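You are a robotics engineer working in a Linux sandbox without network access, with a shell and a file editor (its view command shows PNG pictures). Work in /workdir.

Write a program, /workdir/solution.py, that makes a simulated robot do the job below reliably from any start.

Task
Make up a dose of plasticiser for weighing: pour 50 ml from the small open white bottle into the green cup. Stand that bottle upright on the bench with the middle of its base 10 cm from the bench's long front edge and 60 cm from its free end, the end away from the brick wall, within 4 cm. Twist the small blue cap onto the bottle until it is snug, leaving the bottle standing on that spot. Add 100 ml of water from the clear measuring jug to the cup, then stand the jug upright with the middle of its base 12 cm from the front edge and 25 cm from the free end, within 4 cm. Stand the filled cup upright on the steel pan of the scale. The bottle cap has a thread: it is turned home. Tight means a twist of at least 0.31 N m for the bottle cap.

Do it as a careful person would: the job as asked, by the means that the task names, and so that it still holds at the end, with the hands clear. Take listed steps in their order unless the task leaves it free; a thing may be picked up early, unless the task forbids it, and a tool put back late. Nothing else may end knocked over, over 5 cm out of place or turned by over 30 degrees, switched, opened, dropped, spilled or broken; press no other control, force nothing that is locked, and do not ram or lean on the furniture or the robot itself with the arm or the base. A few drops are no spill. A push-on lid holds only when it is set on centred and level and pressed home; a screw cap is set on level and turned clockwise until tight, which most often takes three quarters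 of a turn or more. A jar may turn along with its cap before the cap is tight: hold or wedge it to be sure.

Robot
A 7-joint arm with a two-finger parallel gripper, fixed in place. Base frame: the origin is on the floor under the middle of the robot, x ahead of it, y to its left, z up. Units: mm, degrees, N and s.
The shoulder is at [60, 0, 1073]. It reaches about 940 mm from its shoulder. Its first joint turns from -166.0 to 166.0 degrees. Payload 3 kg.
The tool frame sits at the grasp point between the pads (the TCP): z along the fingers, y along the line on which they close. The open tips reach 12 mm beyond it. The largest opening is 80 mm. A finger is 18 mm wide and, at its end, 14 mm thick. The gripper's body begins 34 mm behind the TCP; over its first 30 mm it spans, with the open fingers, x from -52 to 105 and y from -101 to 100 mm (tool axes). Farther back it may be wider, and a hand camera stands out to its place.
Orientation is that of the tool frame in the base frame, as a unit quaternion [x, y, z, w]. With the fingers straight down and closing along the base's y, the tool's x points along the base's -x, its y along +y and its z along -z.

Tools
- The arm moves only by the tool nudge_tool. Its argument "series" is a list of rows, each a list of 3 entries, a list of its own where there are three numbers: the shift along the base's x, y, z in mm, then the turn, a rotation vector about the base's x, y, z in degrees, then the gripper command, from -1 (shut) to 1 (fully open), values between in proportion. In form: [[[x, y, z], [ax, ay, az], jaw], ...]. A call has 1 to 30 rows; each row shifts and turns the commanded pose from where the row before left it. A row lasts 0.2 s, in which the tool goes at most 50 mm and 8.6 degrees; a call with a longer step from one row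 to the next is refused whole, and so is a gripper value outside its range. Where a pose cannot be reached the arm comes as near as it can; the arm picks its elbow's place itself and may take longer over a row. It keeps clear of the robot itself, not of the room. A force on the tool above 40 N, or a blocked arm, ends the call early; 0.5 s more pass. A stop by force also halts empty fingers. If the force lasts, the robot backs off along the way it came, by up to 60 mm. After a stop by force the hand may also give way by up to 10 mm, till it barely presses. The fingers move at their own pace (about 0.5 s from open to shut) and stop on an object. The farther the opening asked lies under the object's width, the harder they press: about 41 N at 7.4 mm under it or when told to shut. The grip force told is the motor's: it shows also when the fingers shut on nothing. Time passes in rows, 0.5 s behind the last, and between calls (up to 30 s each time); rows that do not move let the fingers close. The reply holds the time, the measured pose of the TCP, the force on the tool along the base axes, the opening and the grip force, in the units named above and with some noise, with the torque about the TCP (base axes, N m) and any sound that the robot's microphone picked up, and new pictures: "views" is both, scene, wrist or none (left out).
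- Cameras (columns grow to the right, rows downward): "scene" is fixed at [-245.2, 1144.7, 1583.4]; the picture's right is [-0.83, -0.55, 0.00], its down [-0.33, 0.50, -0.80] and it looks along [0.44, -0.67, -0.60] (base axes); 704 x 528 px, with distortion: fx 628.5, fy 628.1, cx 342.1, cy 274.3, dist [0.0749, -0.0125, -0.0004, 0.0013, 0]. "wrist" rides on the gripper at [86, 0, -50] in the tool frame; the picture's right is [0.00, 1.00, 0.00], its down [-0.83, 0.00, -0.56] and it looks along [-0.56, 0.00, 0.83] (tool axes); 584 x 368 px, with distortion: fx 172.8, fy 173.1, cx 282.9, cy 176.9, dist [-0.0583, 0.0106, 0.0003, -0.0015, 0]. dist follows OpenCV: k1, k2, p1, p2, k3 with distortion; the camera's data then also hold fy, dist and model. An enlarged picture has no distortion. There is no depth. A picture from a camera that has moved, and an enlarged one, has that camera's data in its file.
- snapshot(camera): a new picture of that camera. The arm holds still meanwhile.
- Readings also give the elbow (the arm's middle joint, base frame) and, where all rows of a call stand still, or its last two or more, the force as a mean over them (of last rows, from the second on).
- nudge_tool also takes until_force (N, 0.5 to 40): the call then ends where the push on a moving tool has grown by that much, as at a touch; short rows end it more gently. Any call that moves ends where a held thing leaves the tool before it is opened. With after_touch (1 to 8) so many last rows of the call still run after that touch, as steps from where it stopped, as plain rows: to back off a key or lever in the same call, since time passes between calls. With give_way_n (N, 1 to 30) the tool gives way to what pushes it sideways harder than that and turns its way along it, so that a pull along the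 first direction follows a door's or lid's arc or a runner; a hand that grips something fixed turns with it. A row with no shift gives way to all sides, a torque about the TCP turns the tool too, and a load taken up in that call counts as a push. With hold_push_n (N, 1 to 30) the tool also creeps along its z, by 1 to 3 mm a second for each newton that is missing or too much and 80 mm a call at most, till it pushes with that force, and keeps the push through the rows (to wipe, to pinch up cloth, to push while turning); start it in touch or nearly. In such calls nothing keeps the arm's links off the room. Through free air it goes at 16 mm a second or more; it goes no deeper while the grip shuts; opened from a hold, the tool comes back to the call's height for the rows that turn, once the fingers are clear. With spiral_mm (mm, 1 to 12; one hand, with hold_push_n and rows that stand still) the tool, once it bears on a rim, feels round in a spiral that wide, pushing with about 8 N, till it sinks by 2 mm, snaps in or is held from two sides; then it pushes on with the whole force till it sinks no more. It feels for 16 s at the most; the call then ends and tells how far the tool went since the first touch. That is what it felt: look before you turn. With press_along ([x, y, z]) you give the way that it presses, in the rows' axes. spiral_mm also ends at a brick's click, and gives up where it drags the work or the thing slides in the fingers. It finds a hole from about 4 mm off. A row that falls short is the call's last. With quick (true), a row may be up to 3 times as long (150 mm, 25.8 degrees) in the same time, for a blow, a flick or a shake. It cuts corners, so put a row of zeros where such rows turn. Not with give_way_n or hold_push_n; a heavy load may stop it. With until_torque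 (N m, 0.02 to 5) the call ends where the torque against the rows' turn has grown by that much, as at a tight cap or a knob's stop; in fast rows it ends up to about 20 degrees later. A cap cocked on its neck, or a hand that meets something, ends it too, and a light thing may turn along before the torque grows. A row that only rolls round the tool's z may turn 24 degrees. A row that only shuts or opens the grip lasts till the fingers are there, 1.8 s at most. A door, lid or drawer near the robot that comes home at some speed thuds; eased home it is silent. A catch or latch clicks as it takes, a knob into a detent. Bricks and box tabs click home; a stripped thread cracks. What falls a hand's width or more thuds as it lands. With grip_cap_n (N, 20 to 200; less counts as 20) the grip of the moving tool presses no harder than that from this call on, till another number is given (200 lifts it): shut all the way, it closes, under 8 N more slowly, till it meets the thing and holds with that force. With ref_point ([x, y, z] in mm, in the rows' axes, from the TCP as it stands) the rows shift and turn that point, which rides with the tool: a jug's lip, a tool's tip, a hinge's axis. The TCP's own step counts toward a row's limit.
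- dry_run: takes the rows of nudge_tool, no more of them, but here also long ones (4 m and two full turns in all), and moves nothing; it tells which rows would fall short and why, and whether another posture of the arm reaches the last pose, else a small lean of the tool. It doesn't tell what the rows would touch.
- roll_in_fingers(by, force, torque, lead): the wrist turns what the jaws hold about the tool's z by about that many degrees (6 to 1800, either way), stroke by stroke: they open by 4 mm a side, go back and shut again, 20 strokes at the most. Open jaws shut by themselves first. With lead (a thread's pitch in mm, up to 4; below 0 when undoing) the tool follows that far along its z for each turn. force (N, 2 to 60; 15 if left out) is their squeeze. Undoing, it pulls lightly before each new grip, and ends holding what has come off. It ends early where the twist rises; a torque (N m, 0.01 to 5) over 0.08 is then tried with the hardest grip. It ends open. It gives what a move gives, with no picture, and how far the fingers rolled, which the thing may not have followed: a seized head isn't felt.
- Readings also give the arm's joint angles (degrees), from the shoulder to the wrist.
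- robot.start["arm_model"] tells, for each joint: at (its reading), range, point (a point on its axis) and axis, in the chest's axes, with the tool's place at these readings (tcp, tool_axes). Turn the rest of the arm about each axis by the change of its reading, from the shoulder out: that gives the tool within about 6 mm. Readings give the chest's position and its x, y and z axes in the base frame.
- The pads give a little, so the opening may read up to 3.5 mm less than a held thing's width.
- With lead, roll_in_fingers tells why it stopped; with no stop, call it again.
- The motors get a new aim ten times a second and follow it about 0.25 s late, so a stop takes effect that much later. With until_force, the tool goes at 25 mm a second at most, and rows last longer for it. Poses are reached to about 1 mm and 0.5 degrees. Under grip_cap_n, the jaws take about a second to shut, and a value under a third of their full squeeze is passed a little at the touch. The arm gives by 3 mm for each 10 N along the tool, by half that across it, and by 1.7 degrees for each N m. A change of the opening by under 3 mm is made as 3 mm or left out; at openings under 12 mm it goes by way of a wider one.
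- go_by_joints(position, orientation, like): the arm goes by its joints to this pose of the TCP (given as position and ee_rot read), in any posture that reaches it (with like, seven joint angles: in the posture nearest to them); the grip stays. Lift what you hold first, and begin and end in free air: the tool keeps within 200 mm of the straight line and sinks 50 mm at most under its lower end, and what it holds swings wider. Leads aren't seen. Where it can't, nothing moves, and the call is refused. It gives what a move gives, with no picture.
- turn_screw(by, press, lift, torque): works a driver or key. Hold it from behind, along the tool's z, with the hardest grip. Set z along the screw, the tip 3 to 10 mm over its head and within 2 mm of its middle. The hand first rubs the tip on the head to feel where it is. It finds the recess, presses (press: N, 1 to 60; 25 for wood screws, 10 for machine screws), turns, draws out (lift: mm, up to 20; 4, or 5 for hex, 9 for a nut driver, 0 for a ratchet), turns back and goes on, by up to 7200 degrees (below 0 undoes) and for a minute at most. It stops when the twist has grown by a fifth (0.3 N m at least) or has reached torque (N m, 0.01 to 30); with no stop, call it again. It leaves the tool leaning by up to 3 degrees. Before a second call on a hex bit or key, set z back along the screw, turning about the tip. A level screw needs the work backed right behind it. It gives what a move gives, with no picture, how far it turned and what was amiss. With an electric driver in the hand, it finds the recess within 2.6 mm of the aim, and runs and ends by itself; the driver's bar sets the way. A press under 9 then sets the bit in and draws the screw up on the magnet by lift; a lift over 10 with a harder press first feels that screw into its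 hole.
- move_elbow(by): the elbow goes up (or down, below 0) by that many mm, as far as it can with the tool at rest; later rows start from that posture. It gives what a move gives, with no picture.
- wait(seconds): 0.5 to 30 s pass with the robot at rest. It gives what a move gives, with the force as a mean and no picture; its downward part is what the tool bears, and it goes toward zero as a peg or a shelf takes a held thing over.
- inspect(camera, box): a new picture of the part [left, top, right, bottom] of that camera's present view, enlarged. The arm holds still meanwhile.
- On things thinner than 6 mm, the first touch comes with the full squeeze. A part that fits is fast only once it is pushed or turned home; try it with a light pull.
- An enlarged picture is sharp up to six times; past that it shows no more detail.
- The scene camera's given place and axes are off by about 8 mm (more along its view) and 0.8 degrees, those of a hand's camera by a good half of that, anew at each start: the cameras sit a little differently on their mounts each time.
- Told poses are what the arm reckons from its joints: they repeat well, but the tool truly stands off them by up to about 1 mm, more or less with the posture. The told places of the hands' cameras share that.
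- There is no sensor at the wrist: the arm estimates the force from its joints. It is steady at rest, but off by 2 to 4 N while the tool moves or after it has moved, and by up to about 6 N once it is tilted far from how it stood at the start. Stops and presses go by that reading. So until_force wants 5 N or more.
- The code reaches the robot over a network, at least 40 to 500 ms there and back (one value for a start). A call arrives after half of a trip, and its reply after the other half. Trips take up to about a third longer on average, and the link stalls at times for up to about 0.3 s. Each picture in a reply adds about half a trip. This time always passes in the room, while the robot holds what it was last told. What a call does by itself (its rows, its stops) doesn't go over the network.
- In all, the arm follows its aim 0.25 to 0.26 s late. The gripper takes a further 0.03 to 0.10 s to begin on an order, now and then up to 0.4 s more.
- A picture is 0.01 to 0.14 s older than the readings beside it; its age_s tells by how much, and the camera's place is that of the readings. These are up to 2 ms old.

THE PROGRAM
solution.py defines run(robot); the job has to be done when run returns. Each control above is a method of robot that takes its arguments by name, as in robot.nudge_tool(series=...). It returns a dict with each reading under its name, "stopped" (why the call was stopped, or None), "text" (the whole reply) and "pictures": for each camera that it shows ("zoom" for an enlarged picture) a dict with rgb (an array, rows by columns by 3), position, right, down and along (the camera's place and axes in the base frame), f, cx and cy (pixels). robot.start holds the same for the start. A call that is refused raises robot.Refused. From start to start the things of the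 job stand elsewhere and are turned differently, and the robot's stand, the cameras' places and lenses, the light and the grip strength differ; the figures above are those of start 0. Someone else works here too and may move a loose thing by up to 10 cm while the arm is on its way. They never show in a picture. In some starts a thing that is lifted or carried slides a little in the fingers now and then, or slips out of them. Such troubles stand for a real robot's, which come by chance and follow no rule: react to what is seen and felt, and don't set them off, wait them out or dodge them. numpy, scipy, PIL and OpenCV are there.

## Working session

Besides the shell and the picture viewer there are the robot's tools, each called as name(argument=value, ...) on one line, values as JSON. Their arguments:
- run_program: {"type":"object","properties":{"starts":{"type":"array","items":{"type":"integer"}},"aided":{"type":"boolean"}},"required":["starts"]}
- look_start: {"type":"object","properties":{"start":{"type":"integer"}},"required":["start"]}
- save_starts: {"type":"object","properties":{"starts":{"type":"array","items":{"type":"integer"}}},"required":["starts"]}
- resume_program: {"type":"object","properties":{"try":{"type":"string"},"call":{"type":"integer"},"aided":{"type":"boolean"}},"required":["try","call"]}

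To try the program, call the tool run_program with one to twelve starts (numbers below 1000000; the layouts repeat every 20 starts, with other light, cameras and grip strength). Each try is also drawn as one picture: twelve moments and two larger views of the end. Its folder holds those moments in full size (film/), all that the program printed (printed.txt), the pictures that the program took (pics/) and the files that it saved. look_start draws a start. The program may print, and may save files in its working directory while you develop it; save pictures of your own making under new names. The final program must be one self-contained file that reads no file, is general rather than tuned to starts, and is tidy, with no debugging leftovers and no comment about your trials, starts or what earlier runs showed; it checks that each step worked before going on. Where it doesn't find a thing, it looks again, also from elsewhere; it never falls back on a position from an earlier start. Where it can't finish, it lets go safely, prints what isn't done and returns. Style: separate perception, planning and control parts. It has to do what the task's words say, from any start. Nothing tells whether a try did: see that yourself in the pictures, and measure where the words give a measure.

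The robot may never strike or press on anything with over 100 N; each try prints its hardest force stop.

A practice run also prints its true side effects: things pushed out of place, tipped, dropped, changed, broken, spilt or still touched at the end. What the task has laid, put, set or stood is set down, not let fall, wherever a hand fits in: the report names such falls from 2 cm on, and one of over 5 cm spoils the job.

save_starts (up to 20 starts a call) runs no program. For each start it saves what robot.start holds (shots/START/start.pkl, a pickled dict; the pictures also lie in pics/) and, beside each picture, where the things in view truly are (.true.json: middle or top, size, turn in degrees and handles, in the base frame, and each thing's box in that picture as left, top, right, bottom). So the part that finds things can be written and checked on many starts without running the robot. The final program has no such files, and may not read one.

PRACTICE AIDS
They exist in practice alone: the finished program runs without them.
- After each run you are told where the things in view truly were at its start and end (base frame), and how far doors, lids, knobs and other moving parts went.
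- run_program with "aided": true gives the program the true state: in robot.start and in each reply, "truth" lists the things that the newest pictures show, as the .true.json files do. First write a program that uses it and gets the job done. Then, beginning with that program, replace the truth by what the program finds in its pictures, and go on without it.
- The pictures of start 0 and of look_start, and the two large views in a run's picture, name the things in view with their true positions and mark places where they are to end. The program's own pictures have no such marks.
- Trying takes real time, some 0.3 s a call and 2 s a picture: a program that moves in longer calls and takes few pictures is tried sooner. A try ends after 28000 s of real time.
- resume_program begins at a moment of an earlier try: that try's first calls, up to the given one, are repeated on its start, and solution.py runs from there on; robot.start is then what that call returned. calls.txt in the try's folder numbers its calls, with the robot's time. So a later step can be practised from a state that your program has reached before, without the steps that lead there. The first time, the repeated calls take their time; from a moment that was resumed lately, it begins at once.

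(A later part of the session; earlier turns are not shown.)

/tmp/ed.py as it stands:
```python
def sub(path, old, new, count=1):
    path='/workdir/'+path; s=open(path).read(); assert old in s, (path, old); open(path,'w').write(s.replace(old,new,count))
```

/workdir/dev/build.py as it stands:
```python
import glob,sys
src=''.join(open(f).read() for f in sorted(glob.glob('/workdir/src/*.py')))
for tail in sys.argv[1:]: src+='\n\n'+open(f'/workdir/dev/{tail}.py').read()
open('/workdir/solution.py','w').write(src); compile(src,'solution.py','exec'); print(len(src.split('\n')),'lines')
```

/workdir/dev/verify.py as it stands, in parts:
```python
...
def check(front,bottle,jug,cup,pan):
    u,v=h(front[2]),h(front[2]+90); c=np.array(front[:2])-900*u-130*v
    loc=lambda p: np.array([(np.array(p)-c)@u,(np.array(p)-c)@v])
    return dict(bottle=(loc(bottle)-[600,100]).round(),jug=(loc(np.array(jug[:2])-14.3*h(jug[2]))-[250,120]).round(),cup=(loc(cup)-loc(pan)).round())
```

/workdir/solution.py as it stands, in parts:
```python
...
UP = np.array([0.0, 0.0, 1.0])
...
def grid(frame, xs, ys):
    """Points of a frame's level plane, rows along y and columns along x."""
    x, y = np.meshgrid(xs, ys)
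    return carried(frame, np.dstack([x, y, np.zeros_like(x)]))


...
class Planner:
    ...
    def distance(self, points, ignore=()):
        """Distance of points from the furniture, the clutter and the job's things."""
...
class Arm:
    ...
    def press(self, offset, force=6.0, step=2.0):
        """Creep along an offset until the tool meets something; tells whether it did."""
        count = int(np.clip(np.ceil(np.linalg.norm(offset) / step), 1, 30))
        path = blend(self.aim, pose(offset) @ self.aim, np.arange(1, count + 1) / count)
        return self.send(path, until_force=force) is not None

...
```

```bash
cd /workdir && sed -n 255,410p src/35_manoeuvre.py && cat /tmp/tp.py
```

```text
def next_tilt(name, tilt, amount):
    """The tilt that pours this amount at the most from a vessel that has run dry at a given tilt."""
    tilts, volumes = capacity(name)
    return float(np.interp(amount - np.interp(tilt, tilts, volumes), -volumes, tilts))


# ---- the cup and the cap

STROKE = (-150.0, 65.0)             # the last joint's angles between which the cap is turned
SWING = (58.0, -25.0)               # the slants between which the hand has room over the bench
SWING_HEIGHT = 32.0


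def cup_plans(planner, goals):
    """Ways to take up the cup for one of these goals, the first liked best."""
    plans = []
    for slant, side in itertools.product((0.0, 20.0), (1, -1)):
        grip = rim_grip("cup", 0.0, side, slant, 18.0 if slant else 22.0)
        for goal in goals:
            plan = moving_plan(planner, grip, ALL_ROUND, goal)
            plans.append(liked(plan, 1.0 - slant / 70.0 - np.linalg.norm(goal - goals[0]) / 200.0))
            if plan.merit > 0.9:
                break
        if max(plan.merit for plan in plans) > 0.72:
            break
    return plans


def cap_route(foot, bottle, yaw):
    """Key stances from where the cap lies to over the bottle."""
    return [upright_key(foot, yaw, 25.0), upright_key(foot + 0.3 * (bottle - foot), yaw, CARRY_HEIGHT["cap"]),
            upright_key(bottle, yaw, CARRY_HEIGHT["cap"])]


def cap_swing(foot, yaw):
    """Tool poses that swing the cap through nearly a right angle, low over the place where it lay."""
    frame = stance(upright_key(foot, yaw, SWING_HEIGHT))
    return np.array([frame @ aimed_pose([ahead, 0.0, 0.0], -UP, heading(0.0)) @ pose(turn=[0.0, slant, 0.0])
                     for ahead, slant in np.linspace((0.0, SWING[0]), (HEIGHT["cap"], SWING[1]), 11)])


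def cap_plans(planner):
    """Ways to take up the cap: for the bottle, or to turn it over.

    Where it lies too far off or too hemmed in for that, they are ways to bring it to a better place.
    """
    plans = turning_plans(planner) if planner.scene.upturned else capping_plans(planner)
    return plans if plans and plans[0].merit > 0.45 else plans + fetching_plans(planner)


def turning_plans(planner):
    """Ways to take up the cap and swing it, rated at the swing's height; down at the bench, little room will do."""
    foot, grip = planner.scene.foot["cap"], cap_grip(SWING[0])
    index, hover, low_safety, _ = entries(planner, grip, [upright_key(foot, yaw) for yaw in ALL_ROUND], 1.0)
    if not len(index):
        return []
    ways_in = grip.entry(np.array([upright_key(foot, yaw, 16.0) for yaw in ALL_ROUND[index]]))
    swings = np.array([cap_swing(foot, yaw) for yaw in ALL_ROUND[index]])
    paths = np.concatenate([ways_in, swings, pose(90.0 * UP) @ swings[:, -1:]], 1)
    safety, _, travel = planner.follow(hover, paths, grip.opening, touching=("cap", "bench"))
    merit = np.where(low_safety > LEAST_SAFETY, merit_of(safety, travel), -1.0)
    return [Plan(merit[i], grip, ALL_ROUND[index[i]], hover[i], None) for i in np.argsort(-merit)[:4] if merit[i] > 0.45]


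def capping_plans(planner):
    """Ways to take up the cap for the bottle, with room for a second pinch a quarter turn on."""
    foot, grip = planner.scene.foot["cap"], cap_grip()
    grip.centring = True
    index, hover, safety, joints = entries(planner, grip, [upright_key(foot, yaw) for yaw in ALL_ROUND], 25.0)
    if not len(index):
        return []
    keys = [[upright_key(foot, yaw + turn, lift) for turn, lift in ((0.0, 25.0), (90.0, 25.0), (90.0, 0.0))]
            + cap_route(foot, planner.scene.foot["bottle"], yaw + 90.0) for yaw in ALL_ROUND[index]]
    way_safety, joints, _ = planner.follow(joints, key_path(keys, grip.held), grip.opening, touching=("cap", "bench"))
    merit = np.minimum(safety, way_safety) - np.abs(np.degrees(joints[:, 6]) - np.mean(STROKE)) / 1000.0
    return [Plan(merit[i], grip, ALL_ROUND[index[i]], hover[i], None) for i in np.argsort(-merit)[:4]]


def fetching_plans(planner):
    """Ways to bring the cap to a handy place, low over the bench if there is room."""
    goal, plans = handy_place(planner), []
    if np.linalg.norm(goal - planner.scene.foot["cap"]) < 20.0:
        return []
    for height, slant in itertools.product((45.0, CARRY_HEIGHT["cap"]), (0.0, 20.0, 40.0)):
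        grip = cap_grip(slant)
        grip.height = height
        plans.append(moving_plan(planner, grip, ALL_ROUND, goal))
        if plans[-1].merit > 0.6:
            break
    return plans


def plans_over_cap(planner, foot):
    """Ways to grip the cap where it sits on the bottle, at the start of a stroke."""
    grip, keys = cap_grip(), [upright_key(foot, yaw) for yaw in ALL_ROUND]
    index, hover, safety, joints = entries(planner.without("bottle"), grip, keys, 1.0)
    merit = safety - np.abs(np.degrees(joints[:, 6]) - STROKE[0]) / 500.0
    return [Plan(merit[i], grip, ALL_ROUND[index[i]], hover[i], None) for i in np.argsort(-merit)[:4]]


def room_at(planner, name, places):
    """How much room a thing would have at each of these places."""
    balls = body_balls(name)[:8 * max(1, int(HEIGHT[name] / 35))]
    return (planner.distance(places[:, None] + balls[:, :3], (name, "bench")) - balls[:, 3]).min(1)


def free_spot(planner, name, spot, reach=21.0):
    """The place on the bench near a spot that leaves a thing room: (place, room)."""
    places = spot + np.vstack([np.zeros((1, 3))] + [circle(reach * share, 16) for share in (0.33, 0.67, 1.0)])
    room = np.minimum(room_at(planner, name, places), planner.scene.bench.local(places)[:, 1] - OUTLINE[name][0, 0] + 15.0)
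    best = np.argmax(np.minimum(room, 35.0) - 10.0 * np.linalg.norm(places - spot, axis=1) / reach)
    return places[best], room[best]


def clear_place(planner):
    """A place for the cup between the two spots that is out of the way of both."""
    scene = planner.scene
    places = grid(scene.bench.frame, np.arange(330.0, 560.0, 10.0), np.arange(80.0, 200.0, 10.0)).reshape(-1, 3)
    room = room_at(planner, "cup", places)
    for name, spot in SPOTS.items():
        apart = np.linalg.norm(places - scene.bench.point(*spot), axis=1)
        room = np.minimum(room, apart - OUTLINE[name][:, 0].max() - OUTLINE["cup"][-1, 0])
    return places[np.argmax(room)]


def handy_place(planner):
    """A place for the cap, near to where it lies, that is in easy reach and leaves the hand room to turn."""
    scene = planner.scene
    places = grid(scene.bench.frame, np.arange(80.0, 950.0, 10.0), np.arange(80.0, 160.0, 10.0)).reshape(-1, 3)
    room = np.minimum(planner.distance(places + 60.0 * UP, ("cap", "bench")), 200.0 if scene.upturned else 160.0)
    reach = np.linalg.norm((places - ARM_FOOT)[:, :2], axis=1)
    return places[np.argmax(room - np.maximum(np.abs(reach - 540.0) - 160.0, 0.0)
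                            - 0.05 * np.linalg.norm(places - scene.foot["cap"], axis=1))]
import sys; sys.path.insert(0,'/workdir/dev')
from world import *
from multiprocessing import Pool
def one(s):
    sc=true_scene(s); pl=Planner(sc); out=[]; sc.upturned=True; home=sc.foot['cap']
    sc.foot['bottle']=sc.bench.point(600,100)
    for p in (home,sc.bench.point(730,110),sc.bench.point(700,40),sc.bench.point(680,200)):
        sc.foot['cap']=p; P=turning_plans(pl); r=round(float(P[0].merit),2) if P else 0
        if not P:
            g=handy_place(pl); sc.foot['cap']=g; Q=turning_plans(pl); r=(sc.bench.local(g)[:2].round().tolist(),round(float(Q[0].merit),2) if Q else 0)
        out.append(r)
    return s,sc.bench.local(home)[:2].round().tolist(),out
with Pool(2) as p:
    for r in p.map(one,range(20)): print(r)
```

```bash
cd /workdir && grep -n "class Capper" src/*.py && awk '/^class Capper/,0' src/50_hands.py
```

```text
src/50_hands.py:375:class Capper:
class Capper:
    """Sets the cap on the bottle, runs it down its thread and tightens it."""

    RUNNING_PUSH = 12.0
    FIRM_PUSH = 37.0        # the bench's friction under this push is what holds the bottle against the twist
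    PECKS = sorted(itertools.product((0.0, 2.0, -2.0, 4.0, -4.0), (0.0, 1.8, -1.8), [0.0]), key=np.linalg.norm)

    def __init__(self, handler):
        self.handler = handler
        self.arm, self.observer, self.planner, self.scene = handler.arm, handler.observer, handler.planner, handler.scene
        self.grip = cap_grip()
        self.sank = []          # for each turn on the thread, whether the cap went down
        self.twist = 0.0
        self.begun = False

    @property
    def roll(self):
        return np.degrees(self.arm.joints[6])

    def set_on(self):
        """Fetch the cap and seat it level on the neck."""
        handler = self.handler
        for _ in range(5):
            plan = handler.pick("cap", lambda: cap_plans(self.planner))
            if plan.grip.centring:
                break
            if plan.goal is None:
                self.turn_over()
            else:
                handler.put_down(plan.goal)
        else:
            raise Trouble("the cap does not come to lie ready")
        route = cap_route(handler.origin, self.scene.foot["bottle"], handler.key[3])
        if handler.grip.rate(self.planner, self.arm.joints, [[handler.key] + route])[0][0] < 0.0:
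            raise Trouble("there is no free way for the cap")
        handler.carry(route, 100.0)
        self.seat(self.sight_mouth())
        self.scene.capped = True
        handler.grip = None

    def turn_over(self):
        """Turn the cap over in two swings, standing it on its side for a new grip between them."""
        arm, handler = self.arm, self.handler
        swing = cap_swing(handler.origin, handler.key[3])
        self.scene.foot["cap"], handler.grip = handler.origin + HEIGHT["cap"] * heading(handler.key[3]), None
        self.swing_down(swing)
        arm.glide(swing[::-1], 60.0)
        if arm.press((OUTLINE["cap"][0, 0] - SWING_HEIGHT) * UP, 9.0) or not handler.pinch(self.grip):
            raise Trouble("the cap did not stay on its side")
        self.swing_down(swing)
        arm.shift(90.0 * UP)

    def swing_down(self, swing):
        """Swing the held cap, lower it until it touches the bench and let go, with the fingers still round it."""
        self.arm.glide(swing, 60.0)
        if self.arm.gap < self.grip.gap[0]:
            raise Loose("the cap slipped out of the fingers")
        self.arm.press(-15.0 * UP, 8.0, 1.0)
        self.arm.grip(46.0)

    def sight_mouth(self):
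        """The middle of the mouth, seen from two sides so that the camera's own errors cancel."""
        handler, feet = self.handler, []
        for turn in (self.roll - STROKE[0] - 180.0, 180.0):
            handler.carry([handler.key + [0.0, 0.0, 0.0, turn, 0.0]], turn_speed=40.0)
            foot = self.scene.foot["bottle"]
            view = self.observer.close_up(foot + circle(MOUTH_RADIUS + 12.0, 12) + HEIGHT["bottle"] * UP)
            foot, rating = fit_mouth(view, foot)
            if rating < 0.4:
                raise Trouble("the bottle's mouth is not where it stood")
            feet.append(foot + (self.arm.tool - view.tool)[:3, 3] * [1.0, 1.0, 0.0])
        self.scene.foot["bottle"] = np.mean(feet, 0)
        return self.scene.foot["bottle"] + HEIGHT["bottle"] * UP

    def seat(self, mouth):
        """Lower the cap over the neck; where it meets the rim, try again close by, chiefly along the pads."""
        handler, yaw = self.handler, self.handler.key[3]
        handler.watch_hold()
        handler.demand_firm_hold()
        for offset in carried(pose(turn=yaw * UP), self.PECKS):
            handler.carry([upright_key(mouth + offset, yaw, 4.0)], 40.0)
            handler.carry([upright_key(mouth + offset, yaw, -4.5)], 10.0)
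            if self.arm.tool[2, 3] - self.arm.aim[2, 3] < 2.4:
                self.arm.bear_down(self.RUNNING_PUSH)
                if mouth[2] - 18.0 < handler.held[1][2, 3] < mouth[2] - 4.5:
                    return
                self.arm.bear_down(0.0)
            handler.carry([upright_key(mouth + offset, yaw, 4.0)], 30.0)
        handler.lift(handler.grip.height)
        raise Trouble("the cap does not go over the neck")

    def come_back(self):
        """Return to a cap that already sits on the bottle."""
        foot = self.observer.locate("bottle") + CAP_HOME * UP
        if self.handler.go_to_hover(plans_over_cap(self.planner, foot)) is None:
            raise Trouble("there is no free way to the cap")

    def release(self):
        """Take the push off, so that no finger drags the cap along, and open."""
        self.arm.shift(self.arm.tool[:3, 3] - self.arm.aim[:3, 3] + 2.5 * UP, 30.0)
        self.arm.grip(self.grip.opening)

    def regrip(self):
        """Let go, turn back to the start of a stroke and grip the cap anew, level and with the whole pads."""
        arm = self.arm
        self.release()
        foot, yaw = self.scene.foot["bottle"] + CAP_HOME * UP, bearing(arm.aim[:3, 0])
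        keys = [upright_key(foot, yaw + turn) for turn in (0.0, 0.0, self.roll - STROKE[0])]
        arm.glide(key_path([keys], self.grip.held)[0], 60.0, 40.0)
        if arm.press(-4.0 * UP, 9.0):
            raise Trouble("the fingers met the bottle")
        if not self.handler.pinch(self.grip) or arm.gap < 2.0 * OUTLINE["cap"][0, 0] - 0.9:
            raise Trouble("the fingers missed the cap's middle")

    def turn(self, angle, push, drop=0.0, step=8.0):
        """Turn the cap on under a push. Gives how far it sank, or None if that was cut short."""
        arm = self.arm
        if self.roll + angle > STROKE[1] + 10.0 or arm.tool[2, 3] < BENCH_Z + CAP_HOME + 3.0:
            self.regrip()
        steady = abs(arm.push - push) < 5.0 or arm.bear_down(push, 0.8 if push > 30.0 else 2.0)
        before = arm.tool[2, 3]
        if not steady or arm.twist(angle, drop, step):
            self.regrip()
            return None
        self.scene.foot["bottle"] = np.r_[arm.tool[:2, 3], BENCH_Z]
        return before - arm.tool[2, 3]

    def run_down(self):
        """Turn the cap under a light push until it has gone down its thread and sinks no more."""
        drop = THREAD_LEAD * 70.0 / 360.0
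        for _ in range(14):
            sunk = self.turn(70.0, self.RUNNING_PUSH, drop)
            if sunk is not None:
                self.sank.append(sunk > 0.45 * drop)
            if sum(self.sank) >= 2 and not any(self.sank[-2:]):
                return
        raise Trouble("the cap does not run down its thread")

    def mean_twist(self, push, count):
        """The twist as the cap is turned on in small steps under this push.

        Where the arm stops at the push, that is eased, and the count begins anew, as a stop shifts the reading's zero.
        """
        twists, least = [], 0.9 * push
        for _ in range(4 * count):
            if self.turn(4.0, push, step=2.0) is None:
                twists, push = [], max(push - 0.8, least)
            else:
                twists.append(self.arm.torque)
            if len(twists) == count:
                return np.mean(twists[3:])
        raise Trouble("the push on the cap does not stay steady")

    def tighten(self):
        """Press the bottle onto the bench and turn until it has been dragged round for a while.

        The twist counts from what the arm reads as it then turns on with no push.
        """
        for _ in range(3):
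            self.regrip()
            self.twist = self.mean_twist(self.FIRM_PUSH, 18) - self.mean_twist(0.0, 14)
            if self.twist > TIGHT:
                return
        raise Trouble(f"the cap's twist came to only {self.twist:.2f} N m")

    def close(self):
        """Do what is left to do of the capping, and take the hand clear."""
        if self.scene.capped:
            self.come_back()
        else:
            self.set_on()
        try:
            self.regrip()
            self.run_down()
            self.tighten()
        finally:
            self.release()
            self.arm.shift(90.0 * UP)
```

```bash
cd /workdir && cp -r src src_bak11 && python3 - <<'E'
import sys; sys.path.insert(0,'/tmp')
from ed import sub
sub('src/35_manoeuvre.py','''    places = grid(scene.bench.frame, np.arange(80.0, 950.0, 10.0), np.arange(80.0, 160.0, 10.0)).reshape(-1, 3)
    room = np.minimum(planner.distance(places + 60.0 * UP, ("cap", "bench")), 200.0 if scene.upturned else 160.0)
''','''    first, enough = (300.0, 200.0) if scene.upturned else (80.0, 160.0)
    places = grid(scene.bench.frame, np.arange(first, 950.0, 10.0), np.arange(80.0, 160.0, 10.0)).reshape(-1, 3)
    room = np.minimum(planner.distance(places + 60.0 * UP, ("cap", "bench")), enough)
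''')
sub('src/50_hands.py','self.arm.press(-15.0 * UP, 8.0, 1.0)','self.arm.press(-15.0 * UP, 9.0, 1.0)')
E
python3 dev/build.py tail_log >/dev/null; time OMP_NUM_THREADS=1 timeout 200 python3 /tmp/tp.py; python3 dev/build.py; cp solution.py /tmp/solution_v11.py; wc -l solution.py; grep -n "truth\|open(" solution.py; awk 'length>125' solution.py | wc -l; python3 -m pyflakes solution.py 2>&1 | head; tail -30 solution.py
```

```text
(0, [850.0, 120.0], [0.84, ([830.0, 80.0], 0.84), ([830.0, 80.0], 0.84), ([830.0, 80.0], 0.84)])
(1, [850.0, 120.0], [0.84, ([830.0, 80.0], 0.84), ([830.0, 80.0], 0.84), ([830.0, 80.0], 0.84)])
(2, [850.0, 120.0], [0.84, ([840.0, 90.0], 0.84), ([840.0, 80.0], 0.85), ([840.0, 90.0], 0.84)])
(3, [850.0, 120.0], [0.61, ([830.0, 80.0], 0.84), ([830.0, 80.0], 0.84), ([830.0, 80.0], 0.84)])
(4, [850.0, 120.0], [0.48, ([820.0, 80.0], 0.84), ([820.0, 80.0], 0.84), ([820.0, 80.0], 0.84)])
(5, [850.0, 120.0], [([840.0, 80.0], 0.84), ([810.0, 80.0], 0.84), ([810.0, 80.0], 0.84), ([810.0, 80.0], 0.84)])
(6, [850.0, 120.0], [0.83, ([830.0, 80.0], 0.85), ([830.0, 80.0], 0.85), ([830.0, 80.0], 0.85)])
(7, [850.0, 120.0], [0.61, ([820.0, 80.0], 0.84), ([820.0, 80.0], 0.84), ([820.0, 80.0], 0.84)])
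(8, [850.0, 120.0], [0.84, ([830.0, 80.0], 0.84), ([830.0, 80.0], 0.84), ([830.0, 80.0], 0.84)])
(9, [850.0, 130.0], [0.84, ([840.0, 80.0], 0.85), ([840.0, 80.0], 0.85), ([840.0, 80.0], 0.85)])
(10, [850.0, 120.0], [([840.0, 80.0], 0.84), ([810.0, 80.0], 0.84), ([810.0, 80.0], 0.84), ([810.0, 80.0], 0.84)])
(11, [850.0, 120.0], [0.78, ([810.0, 80.0], 0.71), ([810.0, 80.0], 0.71), ([810.0, 80.0], 0.71)])
(12, [850.0, 120.0], [0.84, ([830.0, 80.0], 0.84), ([830.0, 80.0], 0.84), ([830.0, 80.0], 0.84)])
(13, [850.0, 120.0], [0.84, ([830.0, 80.0], 0.84), ([830.0, 80.0], 0.84), ([830.0, 80.0], 0.84)])
(14, [850.0, 120.0], [0.84, ([830.0, 80.0], 0.84), ([830.0, 80.0], 0.84), ([830.0, 80.0], 0.84)])
(15, [850.0, 120.0], [0.53, ([810.0, 80.0], 0.5), ([810.0, 80.0], 0.5), ([810.0, 80.0], 0.5)])
(16, [850.0, 120.0], [0.84, ([840.0, 90.0], 0.84), ([840.0, 80.0], 0.85), ([840.0, 90.0], 0.84)])
(17, [850.0, 120.0], [0.84, ([830.0, 80.0], 0.84), ([830.0, 80.0], 0.84), ([830.0, 80.0], 0.84)])
(18, [850.0, 120.0], [0.84, ([830.0, 80.0], 0.85), ([830.0, 80.0], 0.85), ([830.0, 80.0], 0.85)])
(19, [850.0, 120.0], [([840.0, 80.0], 0.84), ([810.0, 80.0], 0.84), ([810.0, 80.0], 0.84), ([810.0, 80.0], 0.84)])
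2491 lines
2490 solution.py
1
python3.13: No module named pyflakes
            self.stand("bottle")
        self.capper.begun = True
        self.capper.close()
        return f"{self.capper.twist:.2f} N m, " + self.stand("bottle")

    def weigh(self):
        scene = self.scene
        goals = [scene.pan - nearer * heading(scene.bench.yaw + 90.0) for nearer in (0.0, 20.0, 40.0, 55.0)]
        for _ in range(3):
            if scene.foot["cup"][2] == PAN_Z:
                offset = np.abs(scene.bench.local(self.observer.locate("cup")) - scene.bench.local(scene.pan))[:2]
                if (offset + OUTLINE["cup"][0, 0] < np.array(PAN_SIZE) / 2.0).all():
                    return f"{np.linalg.norm(offset):.0f} mm from the pan's middle"
            self.handler.put_down(self.handler.pick("cup", lambda: cup_plans(self.planner, goals)).goal)
        raise Trouble("the cup does not stay on the pan")

    def check(self):
        return ", ".join(f"{name} {self.stand(name)}" for name in SPOTS)


def run(robot):
    job = Job(robot)
    steps = job.steps()
    for index, (title, step) in enumerate(steps):
        try:
            report = job.attempt(step)
        except Trouble:
            print("Not done: " + "; ".join(title for title, _ in steps[index:]) + ".")
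            return
        print(f"Done: {title}" + (f" ({report})." if report else "."))
real	0m11.079s
user	0m19.738s
sys	0m0.104s
```

run_program(starts=[123,124,125,126,127])

```text
start 123: the program ran to its end; ended at 693 s after 339 calls; force stops 0; side effects: none; picture: runs/053_start123/film.png
truly, at the start (base frame, mm): plasticiser bottle middle [600.0, 450.0, 932.0], turned 0.0 degrees; mixing cup middle [330.0, 450.0, 893.0], turned 0.0 degrees; front of the bench top [750.0, 440.0, 850.0], turned 0.0 degrees; measuring jug middle [185.0, 450.0, 922.0], turned 0.0 degrees; bench scale pan top [190.0, 890.0, 955.0], turned 0.0 degrees; scrubbing brush middle [147.0, 630.0, 892.0], turned 2.0 degrees
truly, at the end (base frame, mm): plasticiser bottle middle [451.0, 409.0, 932.0], turned 105.0 degrees; mixing cup middle [190.0, 830.0, 998.0], turned 0.0 degrees; front of the bench top [750.0, 440.0, 850.0], turned 0.0 degrees; measuring jug middle [115.0, 430.0, 922.0], turned 22.0 degrees; bench scale pan top [190.0, 890.0, 955.0], turned 0.0 degrees; scrubbing brush middle [147.0, 630.0, 892.0], turned 2.0 degrees; bottle cap middle [451.0, 409.0, 1010.0], turned -80.0 degrees; masonry sponge middle [320.0, 630.0, 873.0]; bench scale tare button middle [250.0, 726.0, 914.0], slid to -0.0 (shut 0.0, open 2.0)
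truly, parts that move: bench scale tare button slides from 0 (shut) to 2 (open) mm: -0 at the start, -0 to -0 on the way, -0 at the end; power isolator turns from -90 (shut) to 0 (open) degrees: 0 at the start, 0 to 0 on the way, 0 at the end; belt direction switch turns from -40 (shut) to 40 (open) degrees: 40 at the start, 40 to 40 on the way, 40 at the end; stop button slides from 0 (shut) to 5 (open) mm: -0 at the start, -0 to -0 on the way, -0 at the end; start button slides from 0 (shut) to 5 (open) mm: -0 at the start, -0 to -0 on the way, -0 at the end; emergency stop slides from 0 (shut) to 8 (open) mm: 0 at the start, 0 to 0 on the way, 0 at the end; belt speed dial turns from -60 (shut) to 60 (open) degrees: 0 at the start, 0 to 0 on the way, 0 at the end; mortar pump slides from 0 (shut) to 35 (open) mm: -0 at the start, -0 to -0 on the way, -0 at the end
Done: find the bench and the things.
Done: pour the plasticiser (52 ml).
Done: stand the bottle on its spot (3 mm off).
Done: cap the bottle (0.35 N m, 2 mm off).
Done: add the water (106 ml).
Done: stand the jug on its spot (4 mm off).
Done: stand the cup on the scale (57 mm from the pan's middle).
Done: check that all is in place (bottle 2 mm off, jug 4 mm off).

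start 124: the program ran to its end; ended at 781 s after 422 calls; force stops 0; side effects: none; picture: runs/053_start124/film.png
truly, at the start (base frame, mm): plasticiser bottle middle [365.0, -534.0, 932.0], turned -48.0 degrees; mixing cup middle [328.0, -280.0, 893.0], turned -90.0 degrees; front of the bench top [340.0, -700.0, 850.0], turned -90.0 degrees; measuring jug middle [334.0, -143.0, 922.0], turned 8.0 degrees; bench scale pan top [768.0, -140.0, 955.0], turned -90.0 degrees
truly, at the end (base frame, mm): plasticiser bottle middle [306.0, -405.0, 932.0], turned 53.0 degrees; mixing cup middle [763.0, -138.0, 998.0], turned 30.0 degrees; front of the bench top [340.0, -700.0, 850.0], turned -90.0 degrees; measuring jug middle [335.0, -40.0, 922.0], turned 47.0 degrees; bench scale pan top [768.0, -140.0, 955.0], turned -90.0 degrees; scrubbing brush middle [508.0, -97.0, 892.0], turned -88.0 degrees; bench scale tare button middle [604.0, -200.0, 914.0], slid to -0.0 (shut 0.0, open 2.0); bottle cap middle [306.0, -405.0, 1010.0], turned -172.0 degrees; masonry sponge middle [508.0, -270.0, 873.0]; wire brush middle [623.0, 115.0, 870.0], turned 3.0 degrees; mortar dropping middle [508.0, -400.0, 861.0], turned 10.0 degrees
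truly, parts that move: bench scale tare button slides from 0 (shut) to 2 (open) mm: -0 at the start, -0 to -0 on the way, -0 at the end; mortar pump slides from 0 (shut) to 35 (open) mm: -0 at the start, -0 to -0 on the way, -0 at the end; belt direction switch turns from -40 (shut) to 40 (open) degrees: 40 at the start, 40 to 40 on the way, 40 at the end; power isolator turns from -90 (shut) to 0 (open) degrees: 0 at the start, 0 to 0 on the way, 0 at the end; belt speed dial turns from -60 (shut) to 60 (open) degrees: 0 at the start, 0 to 0 on the way, 0 at the end; start button slides from 0 (shut) to 5 (open) mm: -0 at the start, -0 to -0 on the way, -0 at the end; stop button slides from 0 (shut) to 5 (open) mm: -0 at the start, -0 to -0 on the way, -0 at the end
Done: find the bench and the things.
Mishap: the bottle no longer sits as it was gripped.
Done: pour the plasticiser (48 ml).
Done: stand the bottle on its spot (4 mm off).
Done: cap the bottle (0.33 N m, 5 mm off).
Mishap: the jug no longer sits as it was gripped.
Done: add the water (98 ml).
Done: stand the jug on its spot (1 mm off).
Done: stand the cup on the scale (1 mm from the pan's middle).
Done: check that all is in place (bottle 6 mm off, jug 1 mm off).

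start 125: the program ran to its end; ended at 575 s after 309 calls; force stops 1, the hardest at 40 N; side effects: none; picture: runs/053_start125/film.png
truly, at the start (base frame, mm): plasticiser bottle middle [547.0, 440.0, 932.0], turned 10.0 degrees; mixing cup middle [280.0, 426.0, 893.0], turned 0.0 degrees; front of the bench top [700.0, 440.0, 850.0], turned 0.0 degrees; measuring jug middle [144.0, 438.0, 922.0], turned -96.0 degrees; bench scale pan top [140.0, 866.0, 955.0], turned 0.0 degrees; masonry sponge middle [270.0, 606.0, 873.0]; mortar dropping middle [400.0, 606.0, 861.0], turned 100.0 degrees; half brick middle [520.0, 641.0, 878.0], turned 8.0 degrees; bottle cap middle [650.0, 416.0, 858.0], turned 0.0 degrees
truly, at the end (base frame, mm): plasticiser bottle middle [398.0, 414.0, 932.0], turned 125.0 degrees; mixing cup middle [137.0, 840.0, 998.0], turned 120.0 degrees; front of the bench top [700.0, 440.0, 850.0], turned 0.0 degrees; measuring jug middle [64.0, 417.0, 922.0], turned -37.0 degrees; bench scale pan top [140.0, 866.0, 955.0], turned 0.0 degrees; scrubbing brush middle [97.0, 606.0, 892.0], turned 2.0 degrees; bench scale tare button middle [200.0, 702.0, 914.0], slid to -0.0 (shut 0.0, open 2.0); masonry sponge middle [270.0, 606.0, 873.0]; bottle cap middle [398.0, 414.0, 1010.0], turned -81.0 degrees; wire brush middle [-115.0, 721.0, 870.0], turned 93.0 degrees; bench scale middle [140.0, 846.0, 1060.0], turned 0.0 degrees
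truly, parts that move: bench scale tare button slides from 0 (shut) to 2 (open) mm: -0 at the start, -0 to -0 on the way, -0 at the end; mortar pump slides from 0 (shut) to 35 (open) mm: -0 at the start, -0 to -0 on the way, -0 at the end; power isolator turns from -90 (shut) to 0 (open) degrees: 0 at the start, 0 to 0 on the way, 0 at the end; belt direction switch turns from -40 (shut) to 40 (open) degrees: 40 at the start, 40 to 40 on the way, 40 at the end; start button slides from 0 (shut) to 5 (open) mm: -0 at the start, -0 to -0 on the way, -0 at the end; stop button slides from 0 (shut) to 5 (open) mm: -0 at the start, -0 to -0 on the way, -0 at the end
Done: find the bench and the things.
Done: pour the plasticiser (53 ml).
Done: stand the bottle on its spot (3 mm off).
Done: cap the bottle (0.39 N m, 5 mm off).
Done: add the water (99 ml).
Done: stand the jug on its spot (3 mm off).
Done: stand the cup on the scale (22 mm from the pan's middle).
Done: check that all is in place (bottle 5 mm off, jug 3 mm off).

start 126: the program ran to its end; ended at 985 s after 523 calls; force stops 0; side effects: none; picture: runs/053_start126/film.png
truly, at the start (base frame, mm): plasticiser bottle middle [484.0, 329.0, 932.0], turned -120.0 degrees; mixing cup middle [230.0, 340.0, 893.0], turned 0.0 degrees; front of the bench top [650.0, 340.0, 850.0], turned 0.0 degrees; measuring jug middle [85.0, 340.0, 922.0], turned 0.0 degrees; bench scale pan top [90.0, 780.0, 955.0], turned 0.0 degrees; mortar dropping middle [350.0, 520.0, 861.0], turned 100.0 degrees; masonry sponge middle [220.0, 520.0, 873.0]; half brick middle [470.0, 555.0, 878.0], turned 8.0 degrees; bottle cap middle [600.0, 330.0, 858.0], turned 0.0 degrees
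truly, at the end (base frame, mm): plasticiser bottle middle [350.0, 308.0, 932.0], turned -64.0 degrees; mixing cup middle [87.0, 774.0, 998.0], turned 146.0 degrees; front of the bench top [650.0, 340.0, 850.0], turned 0.0 degrees; measuring jug middle [9.0, 341.0, 922.0], turned 42.0 degrees; bench scale pan top [90.0, 780.0, 955.0], turned 0.0 degrees; scrubbing brush middle [47.0, 520.0, 892.0], turned 2.0 degrees; bottle cap middle [350.0, 308.0, 1010.0], turned -57.0 degrees; masonry sponge middle [220.0, 520.0, 873.0]; bench scale tare button middle [150.0, 616.0, 914.0], slid to -0.0 (shut 0.0, open 2.0); mortar dropping middle [350.0, 520.0, 861.0], turned 100.0 degrees
truly, parts that move: bench scale tare button slides from 0 (shut) to 2 (open) mm: -0 at the start, -0 to -0 on the way, -0 at the end; mortar pump slides from 0 (shut) to 35 (open) mm: -0 at the start, -0 to -0 on the way, -0 at the end; power isolator turns from -90 (shut) to 0 (open) degrees: 0 at the start, 0 to 0 on the way, 0 at the end; belt direction switch turns from -40 (shut) to 40 (open) degrees: 40 at the start, 40 to 40 on the way, 40 at the end; start button slides from 0 (shut) to 5 (open) mm: -0 at the start, -0 to -0 on the way, -0 at the end; stop button slides from 0 (shut) to 5 (open) mm: -0 at the start, -0 to -0 on the way, -0 at the end; belt speed dial turns from -60 (shut) to 60 (open) degrees: 0 at the start, 0 to 0 on the way, 0 at the end; emergency stop slides from 0 (shut) to 8 (open) mm: 0 at the start, 0 to 0 on the way, 0 at the end
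Done: find the bench and the things.
Mishap: the bottle slipped out of the fingers.
Mishap: the bottle no longer sits as it was gripped.
Mishap: the level in the cup is not to be seen.
Mishap: the bottle no longer sits as it was gripped.
Done: pour the plasticiser (55 ml).
Done: stand the bottle on its spot (1 mm off).
Mishap: the cap slipped out of the fingers.
Done: cap the bottle (0.33 N m, 3 mm off).
Done: add the water (102 ml).
Done: stand the jug on its spot (4 mm off).
Done: stand the cup on the scale (2 mm from the pan's middle).
Done: check that all is in place (bottle 0 mm off, jug 4 mm off).

start 127: the program ran to its end; ended at 566 s after 315 calls; force stops 0; side effects: none; picture: runs/053_start127/film.png
truly, at the start (base frame, mm): plasticiser bottle middle [621.0, 458.0, 932.0], turned 6.0 degrees; mixing cup middle [330.0, 440.0, 893.0], turned 0.0 degrees; front of the bench top [750.0, 440.0, 850.0], turned 0.0 degrees; measuring jug middle [185.0, 440.0, 922.0], turned 0.0 degrees; bench scale pan top [190.0, 880.0, 955.0], turned 0.0 degrees; scrubbing brush middle [147.0, 620.0, 892.0], turned 2.0 degrees; masonry sponge middle [320.0, 620.0, 873.0]; bench scale tare button middle [250.0, 716.0, 914.0], slid to -0.0 (shut 0.0, open 2.0)
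truly, at the end (base frame, mm): plasticiser bottle middle [450.0, 409.0, 932.0], turned -153.0 degrees; mixing cup middle [188.0, 837.0, 998.0], turned 29.0 degrees; front of the bench top [750.0, 440.0, 850.0], turned 0.0 degrees; measuring jug middle [115.0, 427.0, 922.0], turned 2.0 degrees; bench scale pan top [190.0, 880.0, 955.0], turned 0.0 degrees; scrubbing brush middle [147.0, 620.0, 892.0], turned 2.0 degrees; bottle cap middle [450.0, 409.0, 1010.0], turned -8.0 degrees; masonry sponge middle [320.0, 620.0, 873.0]; bench scale tare button middle [250.0, 716.0, 914.0], slid to -0.0 (shut 0.0, open 2.0)
truly, parts that move: bench scale tare button slides from 0 (shut) to 2 (open) mm: -0 at the start, -0 to -0 on the way, -0 at the end; spray bottle trigger turns from 0 (shut) to 20 (open) degrees: -0 at the start, -0 to -0 on the way, -0 at the end; power isolator turns from -90 (shut) to 0 (open) degrees: 0 at the start, 0 to 0 on the way, 0 at the end; mortar pump slides from 0 (shut) to 35 (open) mm: -0 at the start, -0 to -0 on the way, -0 at the end; belt direction switch turns from -40 (shut) to 40 (open) degrees: 40 at the start, 40 to 40 on the way, 40 at the end; start button slides from 0 (shut) to 5 (open) mm: -0 at the start, -0 to -0 on the way, -0 at the end; stop button slides from 0 (shut) to 5 (open) mm: -0 at the start, -0 to -0 on the way, -0 at the end; count reset button slides from 0 (shut) to 5 (open) mm: -0 at the start, -0 to -0 on the way, -0 at the end
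Done: find the bench and the things.
Done: pour the plasticiser (50 ml).
Done: stand the bottle on its spot (2 mm off).
Done: cap the bottle (0.39 N m, 1 mm off).
Done: add the water (99 ml).
Done: stand the jug on its spot (2 mm off).
Done: stand the cup on the scale (39 mm from the pan's middle).
Done: check that all is in place (bottle 2 mm off, jug 2 mm off).
```

```bash
cd /workdir && cat dev/verify.py dev/ends.py && python3 dev/ends.py runs/053_start* && cp /tmp/m.png /tmp/m53.png && python3 dev/ends.py runs/051_start* && cp /tmp/m.png /tmp/m51.png
```

```text
"""Spots against the truth from a run's printed result: verify.py 'front x y yaw' 'bottle x y' 'jug x y turned' 'cup x y' 'pan x y'"""
import sys,re,numpy as np
def h(a): return np.array([np.cos(np.radians(a)),np.sin(np.radians(a))])
def check(front,bottle,jug,cup,pan):
    u,v=h(front[2]),h(front[2]+90); c=np.array(front[:2])-900*u-130*v
    loc=lambda p: np.array([(np.array(p)-c)@u,(np.array(p)-c)@v])
    return dict(bottle=(loc(bottle)-[600,100]).round(),jug=(loc(np.array(jug[:2])-14.3*h(jug[2]))-[250,120]).round(),cup=(loc(cup)-loc(pan)).round())
import sys,glob
from PIL import Image, ImageDraw
ds=sys.argv[1:]; W,H=533,400; cols=3
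o=Image.new('RGB',(cols*W,((len(ds)+cols-1)//cols)*H))
for i,d in enumerate(ds):
    im=Image.open(d+'/film.png').convert('RGB').crop((53,600,586,1000)); ImageDraw.Draw(im).text((4,4),d,fill=(255,255,255)); o.paste(im,((i%cols)*W,(i//cols)*H))
o.save('/tmp/m.png')
```

View /tmp/m53.png

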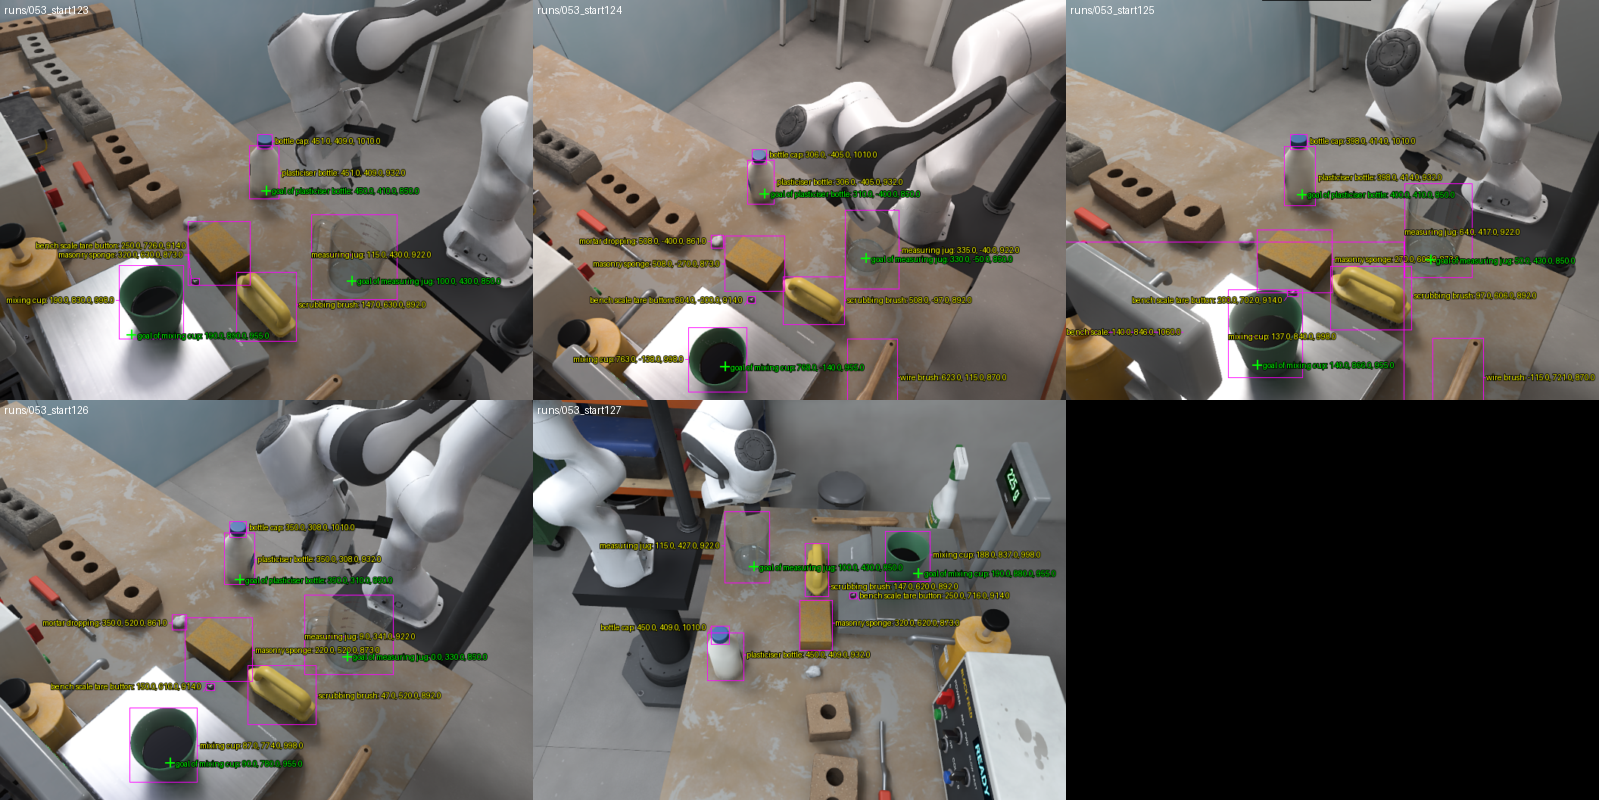

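View /tmp/m51.png

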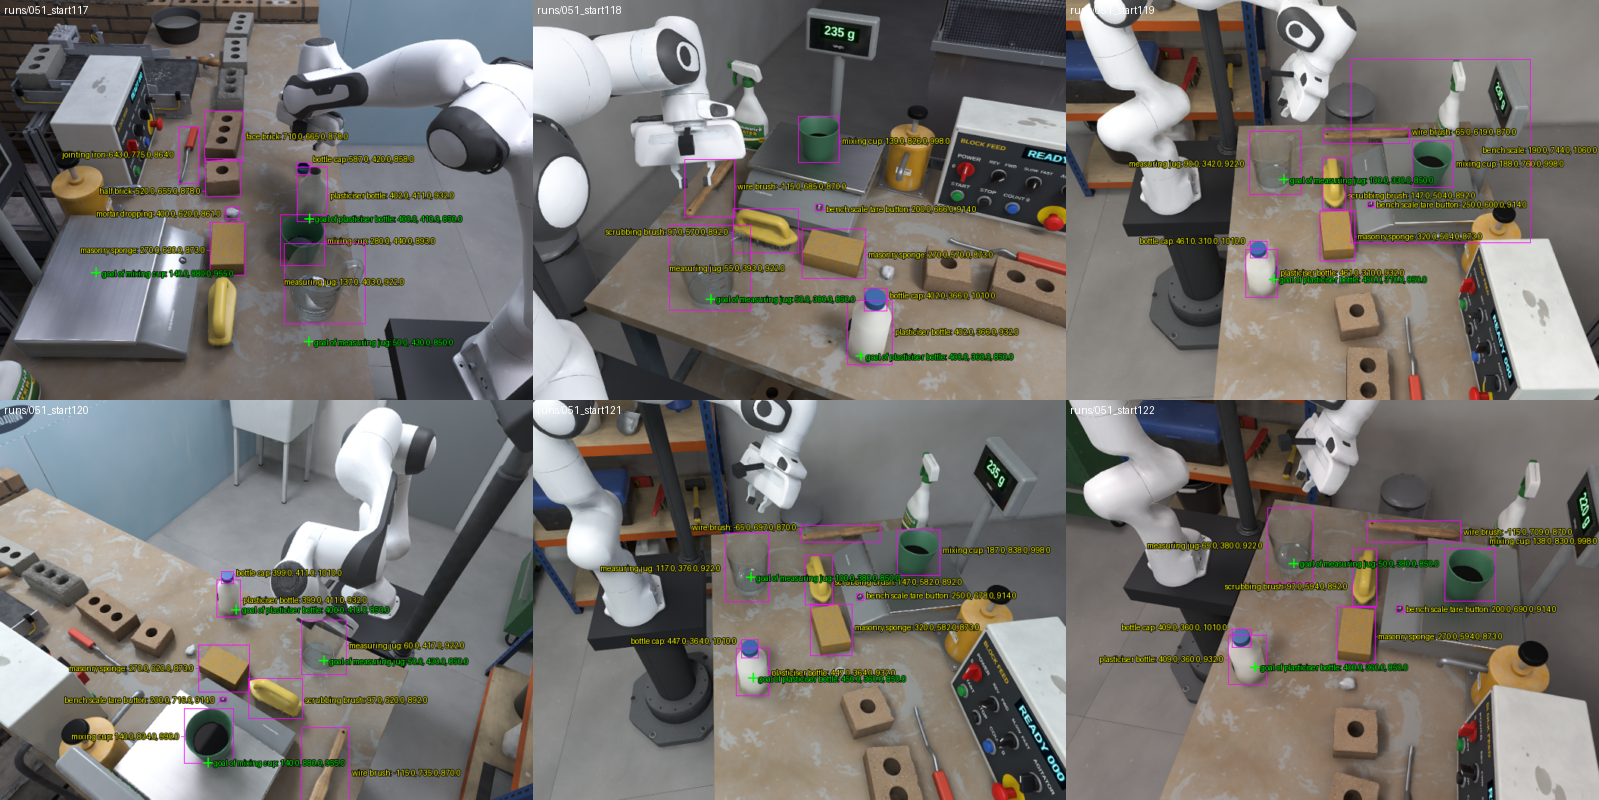

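```bash
cd /workdir/dev && python3 -c "
from verify import check
print(123,check((750,440,0),(451,409),(115,430,22),(190,830),(190,890)))
print(124,check((340,-700,-90),(306,-405),(335,-40,47),(763,-138),(768,-140)))
print(125,check((700,440,0),(398,414),(64,417,-37),(137,840),(140,866)))
print(126,check((650,340,0),(350,308),(9,341,42),(87,774),(90,780)))
print(127,check((750,440,0),(450,409),(115,427,2),(188,837),(190,880)))
"; grep -n "PAN_SIZE" ../src/10_model.py; grep -n '"cup"' ../src/10_model.py | head -3
```

```text
123 {'bottle': array([ 1., -1.]), 'jug': array([ 2., -5.]), 'cup': array([  0., -60.])}
124 {'bottle': array([ 5., -4.]), 'jug': array([ 0., -5.]), 'cup': array([-2., -5.])}
125 {'bottle': array([-2.,  4.]), 'jug': array([ 3., -4.]), 'cup': array([ -3., -26.])}
126 {'bottle': array([ 0., -2.]), 'jug': array([-2.,  1.]), 'cup': array([-3., -6.])}
127 {'bottle': array([ 0., -1.]), 'jug': array([ 1., -3.]), 'cup': array([ -2., -43.])}
28:PAN_SIZE = (316.0, 230.0)
34:    "cup": np.array([[39.0, 0.0], [51.85, 85.0]]),
```

View /workdir/runs/053_start126/film.png

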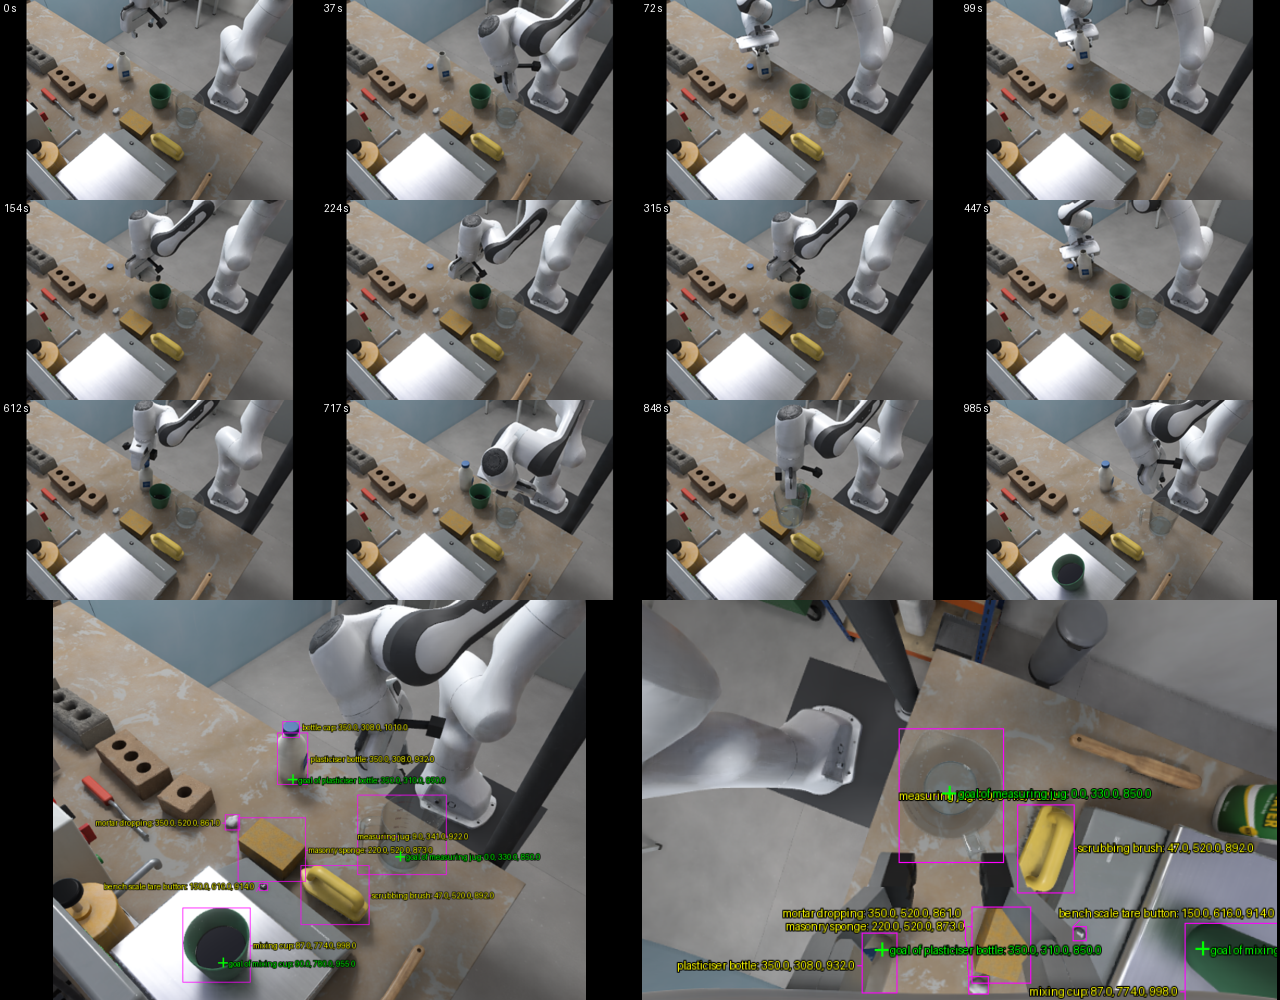

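```bash
cd /workdir && cmp solution.py /tmp/solution_v11.py && echo same; awk 'length>125 {print FNR": "length}' solution.py; grep -n -i -E "trial|earlier run|debug|start [0-9]|starts|todo|pickle|imwrite|\.save\(|np\.load" solution.py; grep -n "print(" solution.py; grep -n "^# ====\|^import\|^from" solution.py; head -14 solution.py; grep -c . runs/053_start126/calls.txt; grep -n -i "thud\|left the tool\|leaves" runs/053_start126/calls.txt | head; for s in 118 119 120 121 122; do echo $s; grep Mishap runs/051_start$s/printed.txt; done
```

```text
same
767: 129
655:    starts = tried[np.argsort(-rate(tried, 6.0))[:12]]
656:    best, rating = max((best_of(lambda each: rate(each, 3.5), start, [3.0, 3.0, 1.5], 2, 2) for start in starts),
2410:                print(f"Mishap: {trouble}.")
2422:                print(f"Mishap while letting go: {trouble}.")
2488:            print("Not done: " + "; ".join(title for title, _ in steps[index:]) + ".")
2490:        print(f"Done: {title}" + (f" ({report})." if report else "."))
6:import collections
7:import copy
8:import itertools
10:import cv2
11:import numpy as np
12:from scipy.ndimage import map_coordinates
13:from scipy.optimize import least_squares
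14:from scipy.spatial.transform import Rotation
16:# ======================================================================================
18:# ======================================================================================
159:# ======================================================================================
161:# ======================================================================================
829:# ======================================================================================
831:# ======================================================================================
1481:# ======================================================================================
1483:# ======================================================================================
2373:# ======================================================================================
2375:# ======================================================================================
"""Dose plasticiser and water into the green cup, cap the bottle and stand the cup on the scale.

The file has five parts: the known shapes, perception, planning, control, and the job itself.
Lengths are in mm, angles in degrees (joint angles in radians), volumes in ml.
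"""
import collections
import copy
import itertools

import cv2
import numpy as np
from scipy.ndimage import map_coordinates
from scipy.optimize import least_squares
from scipy.spatial.transform import Rotation
523
118
119
120
121
122
```

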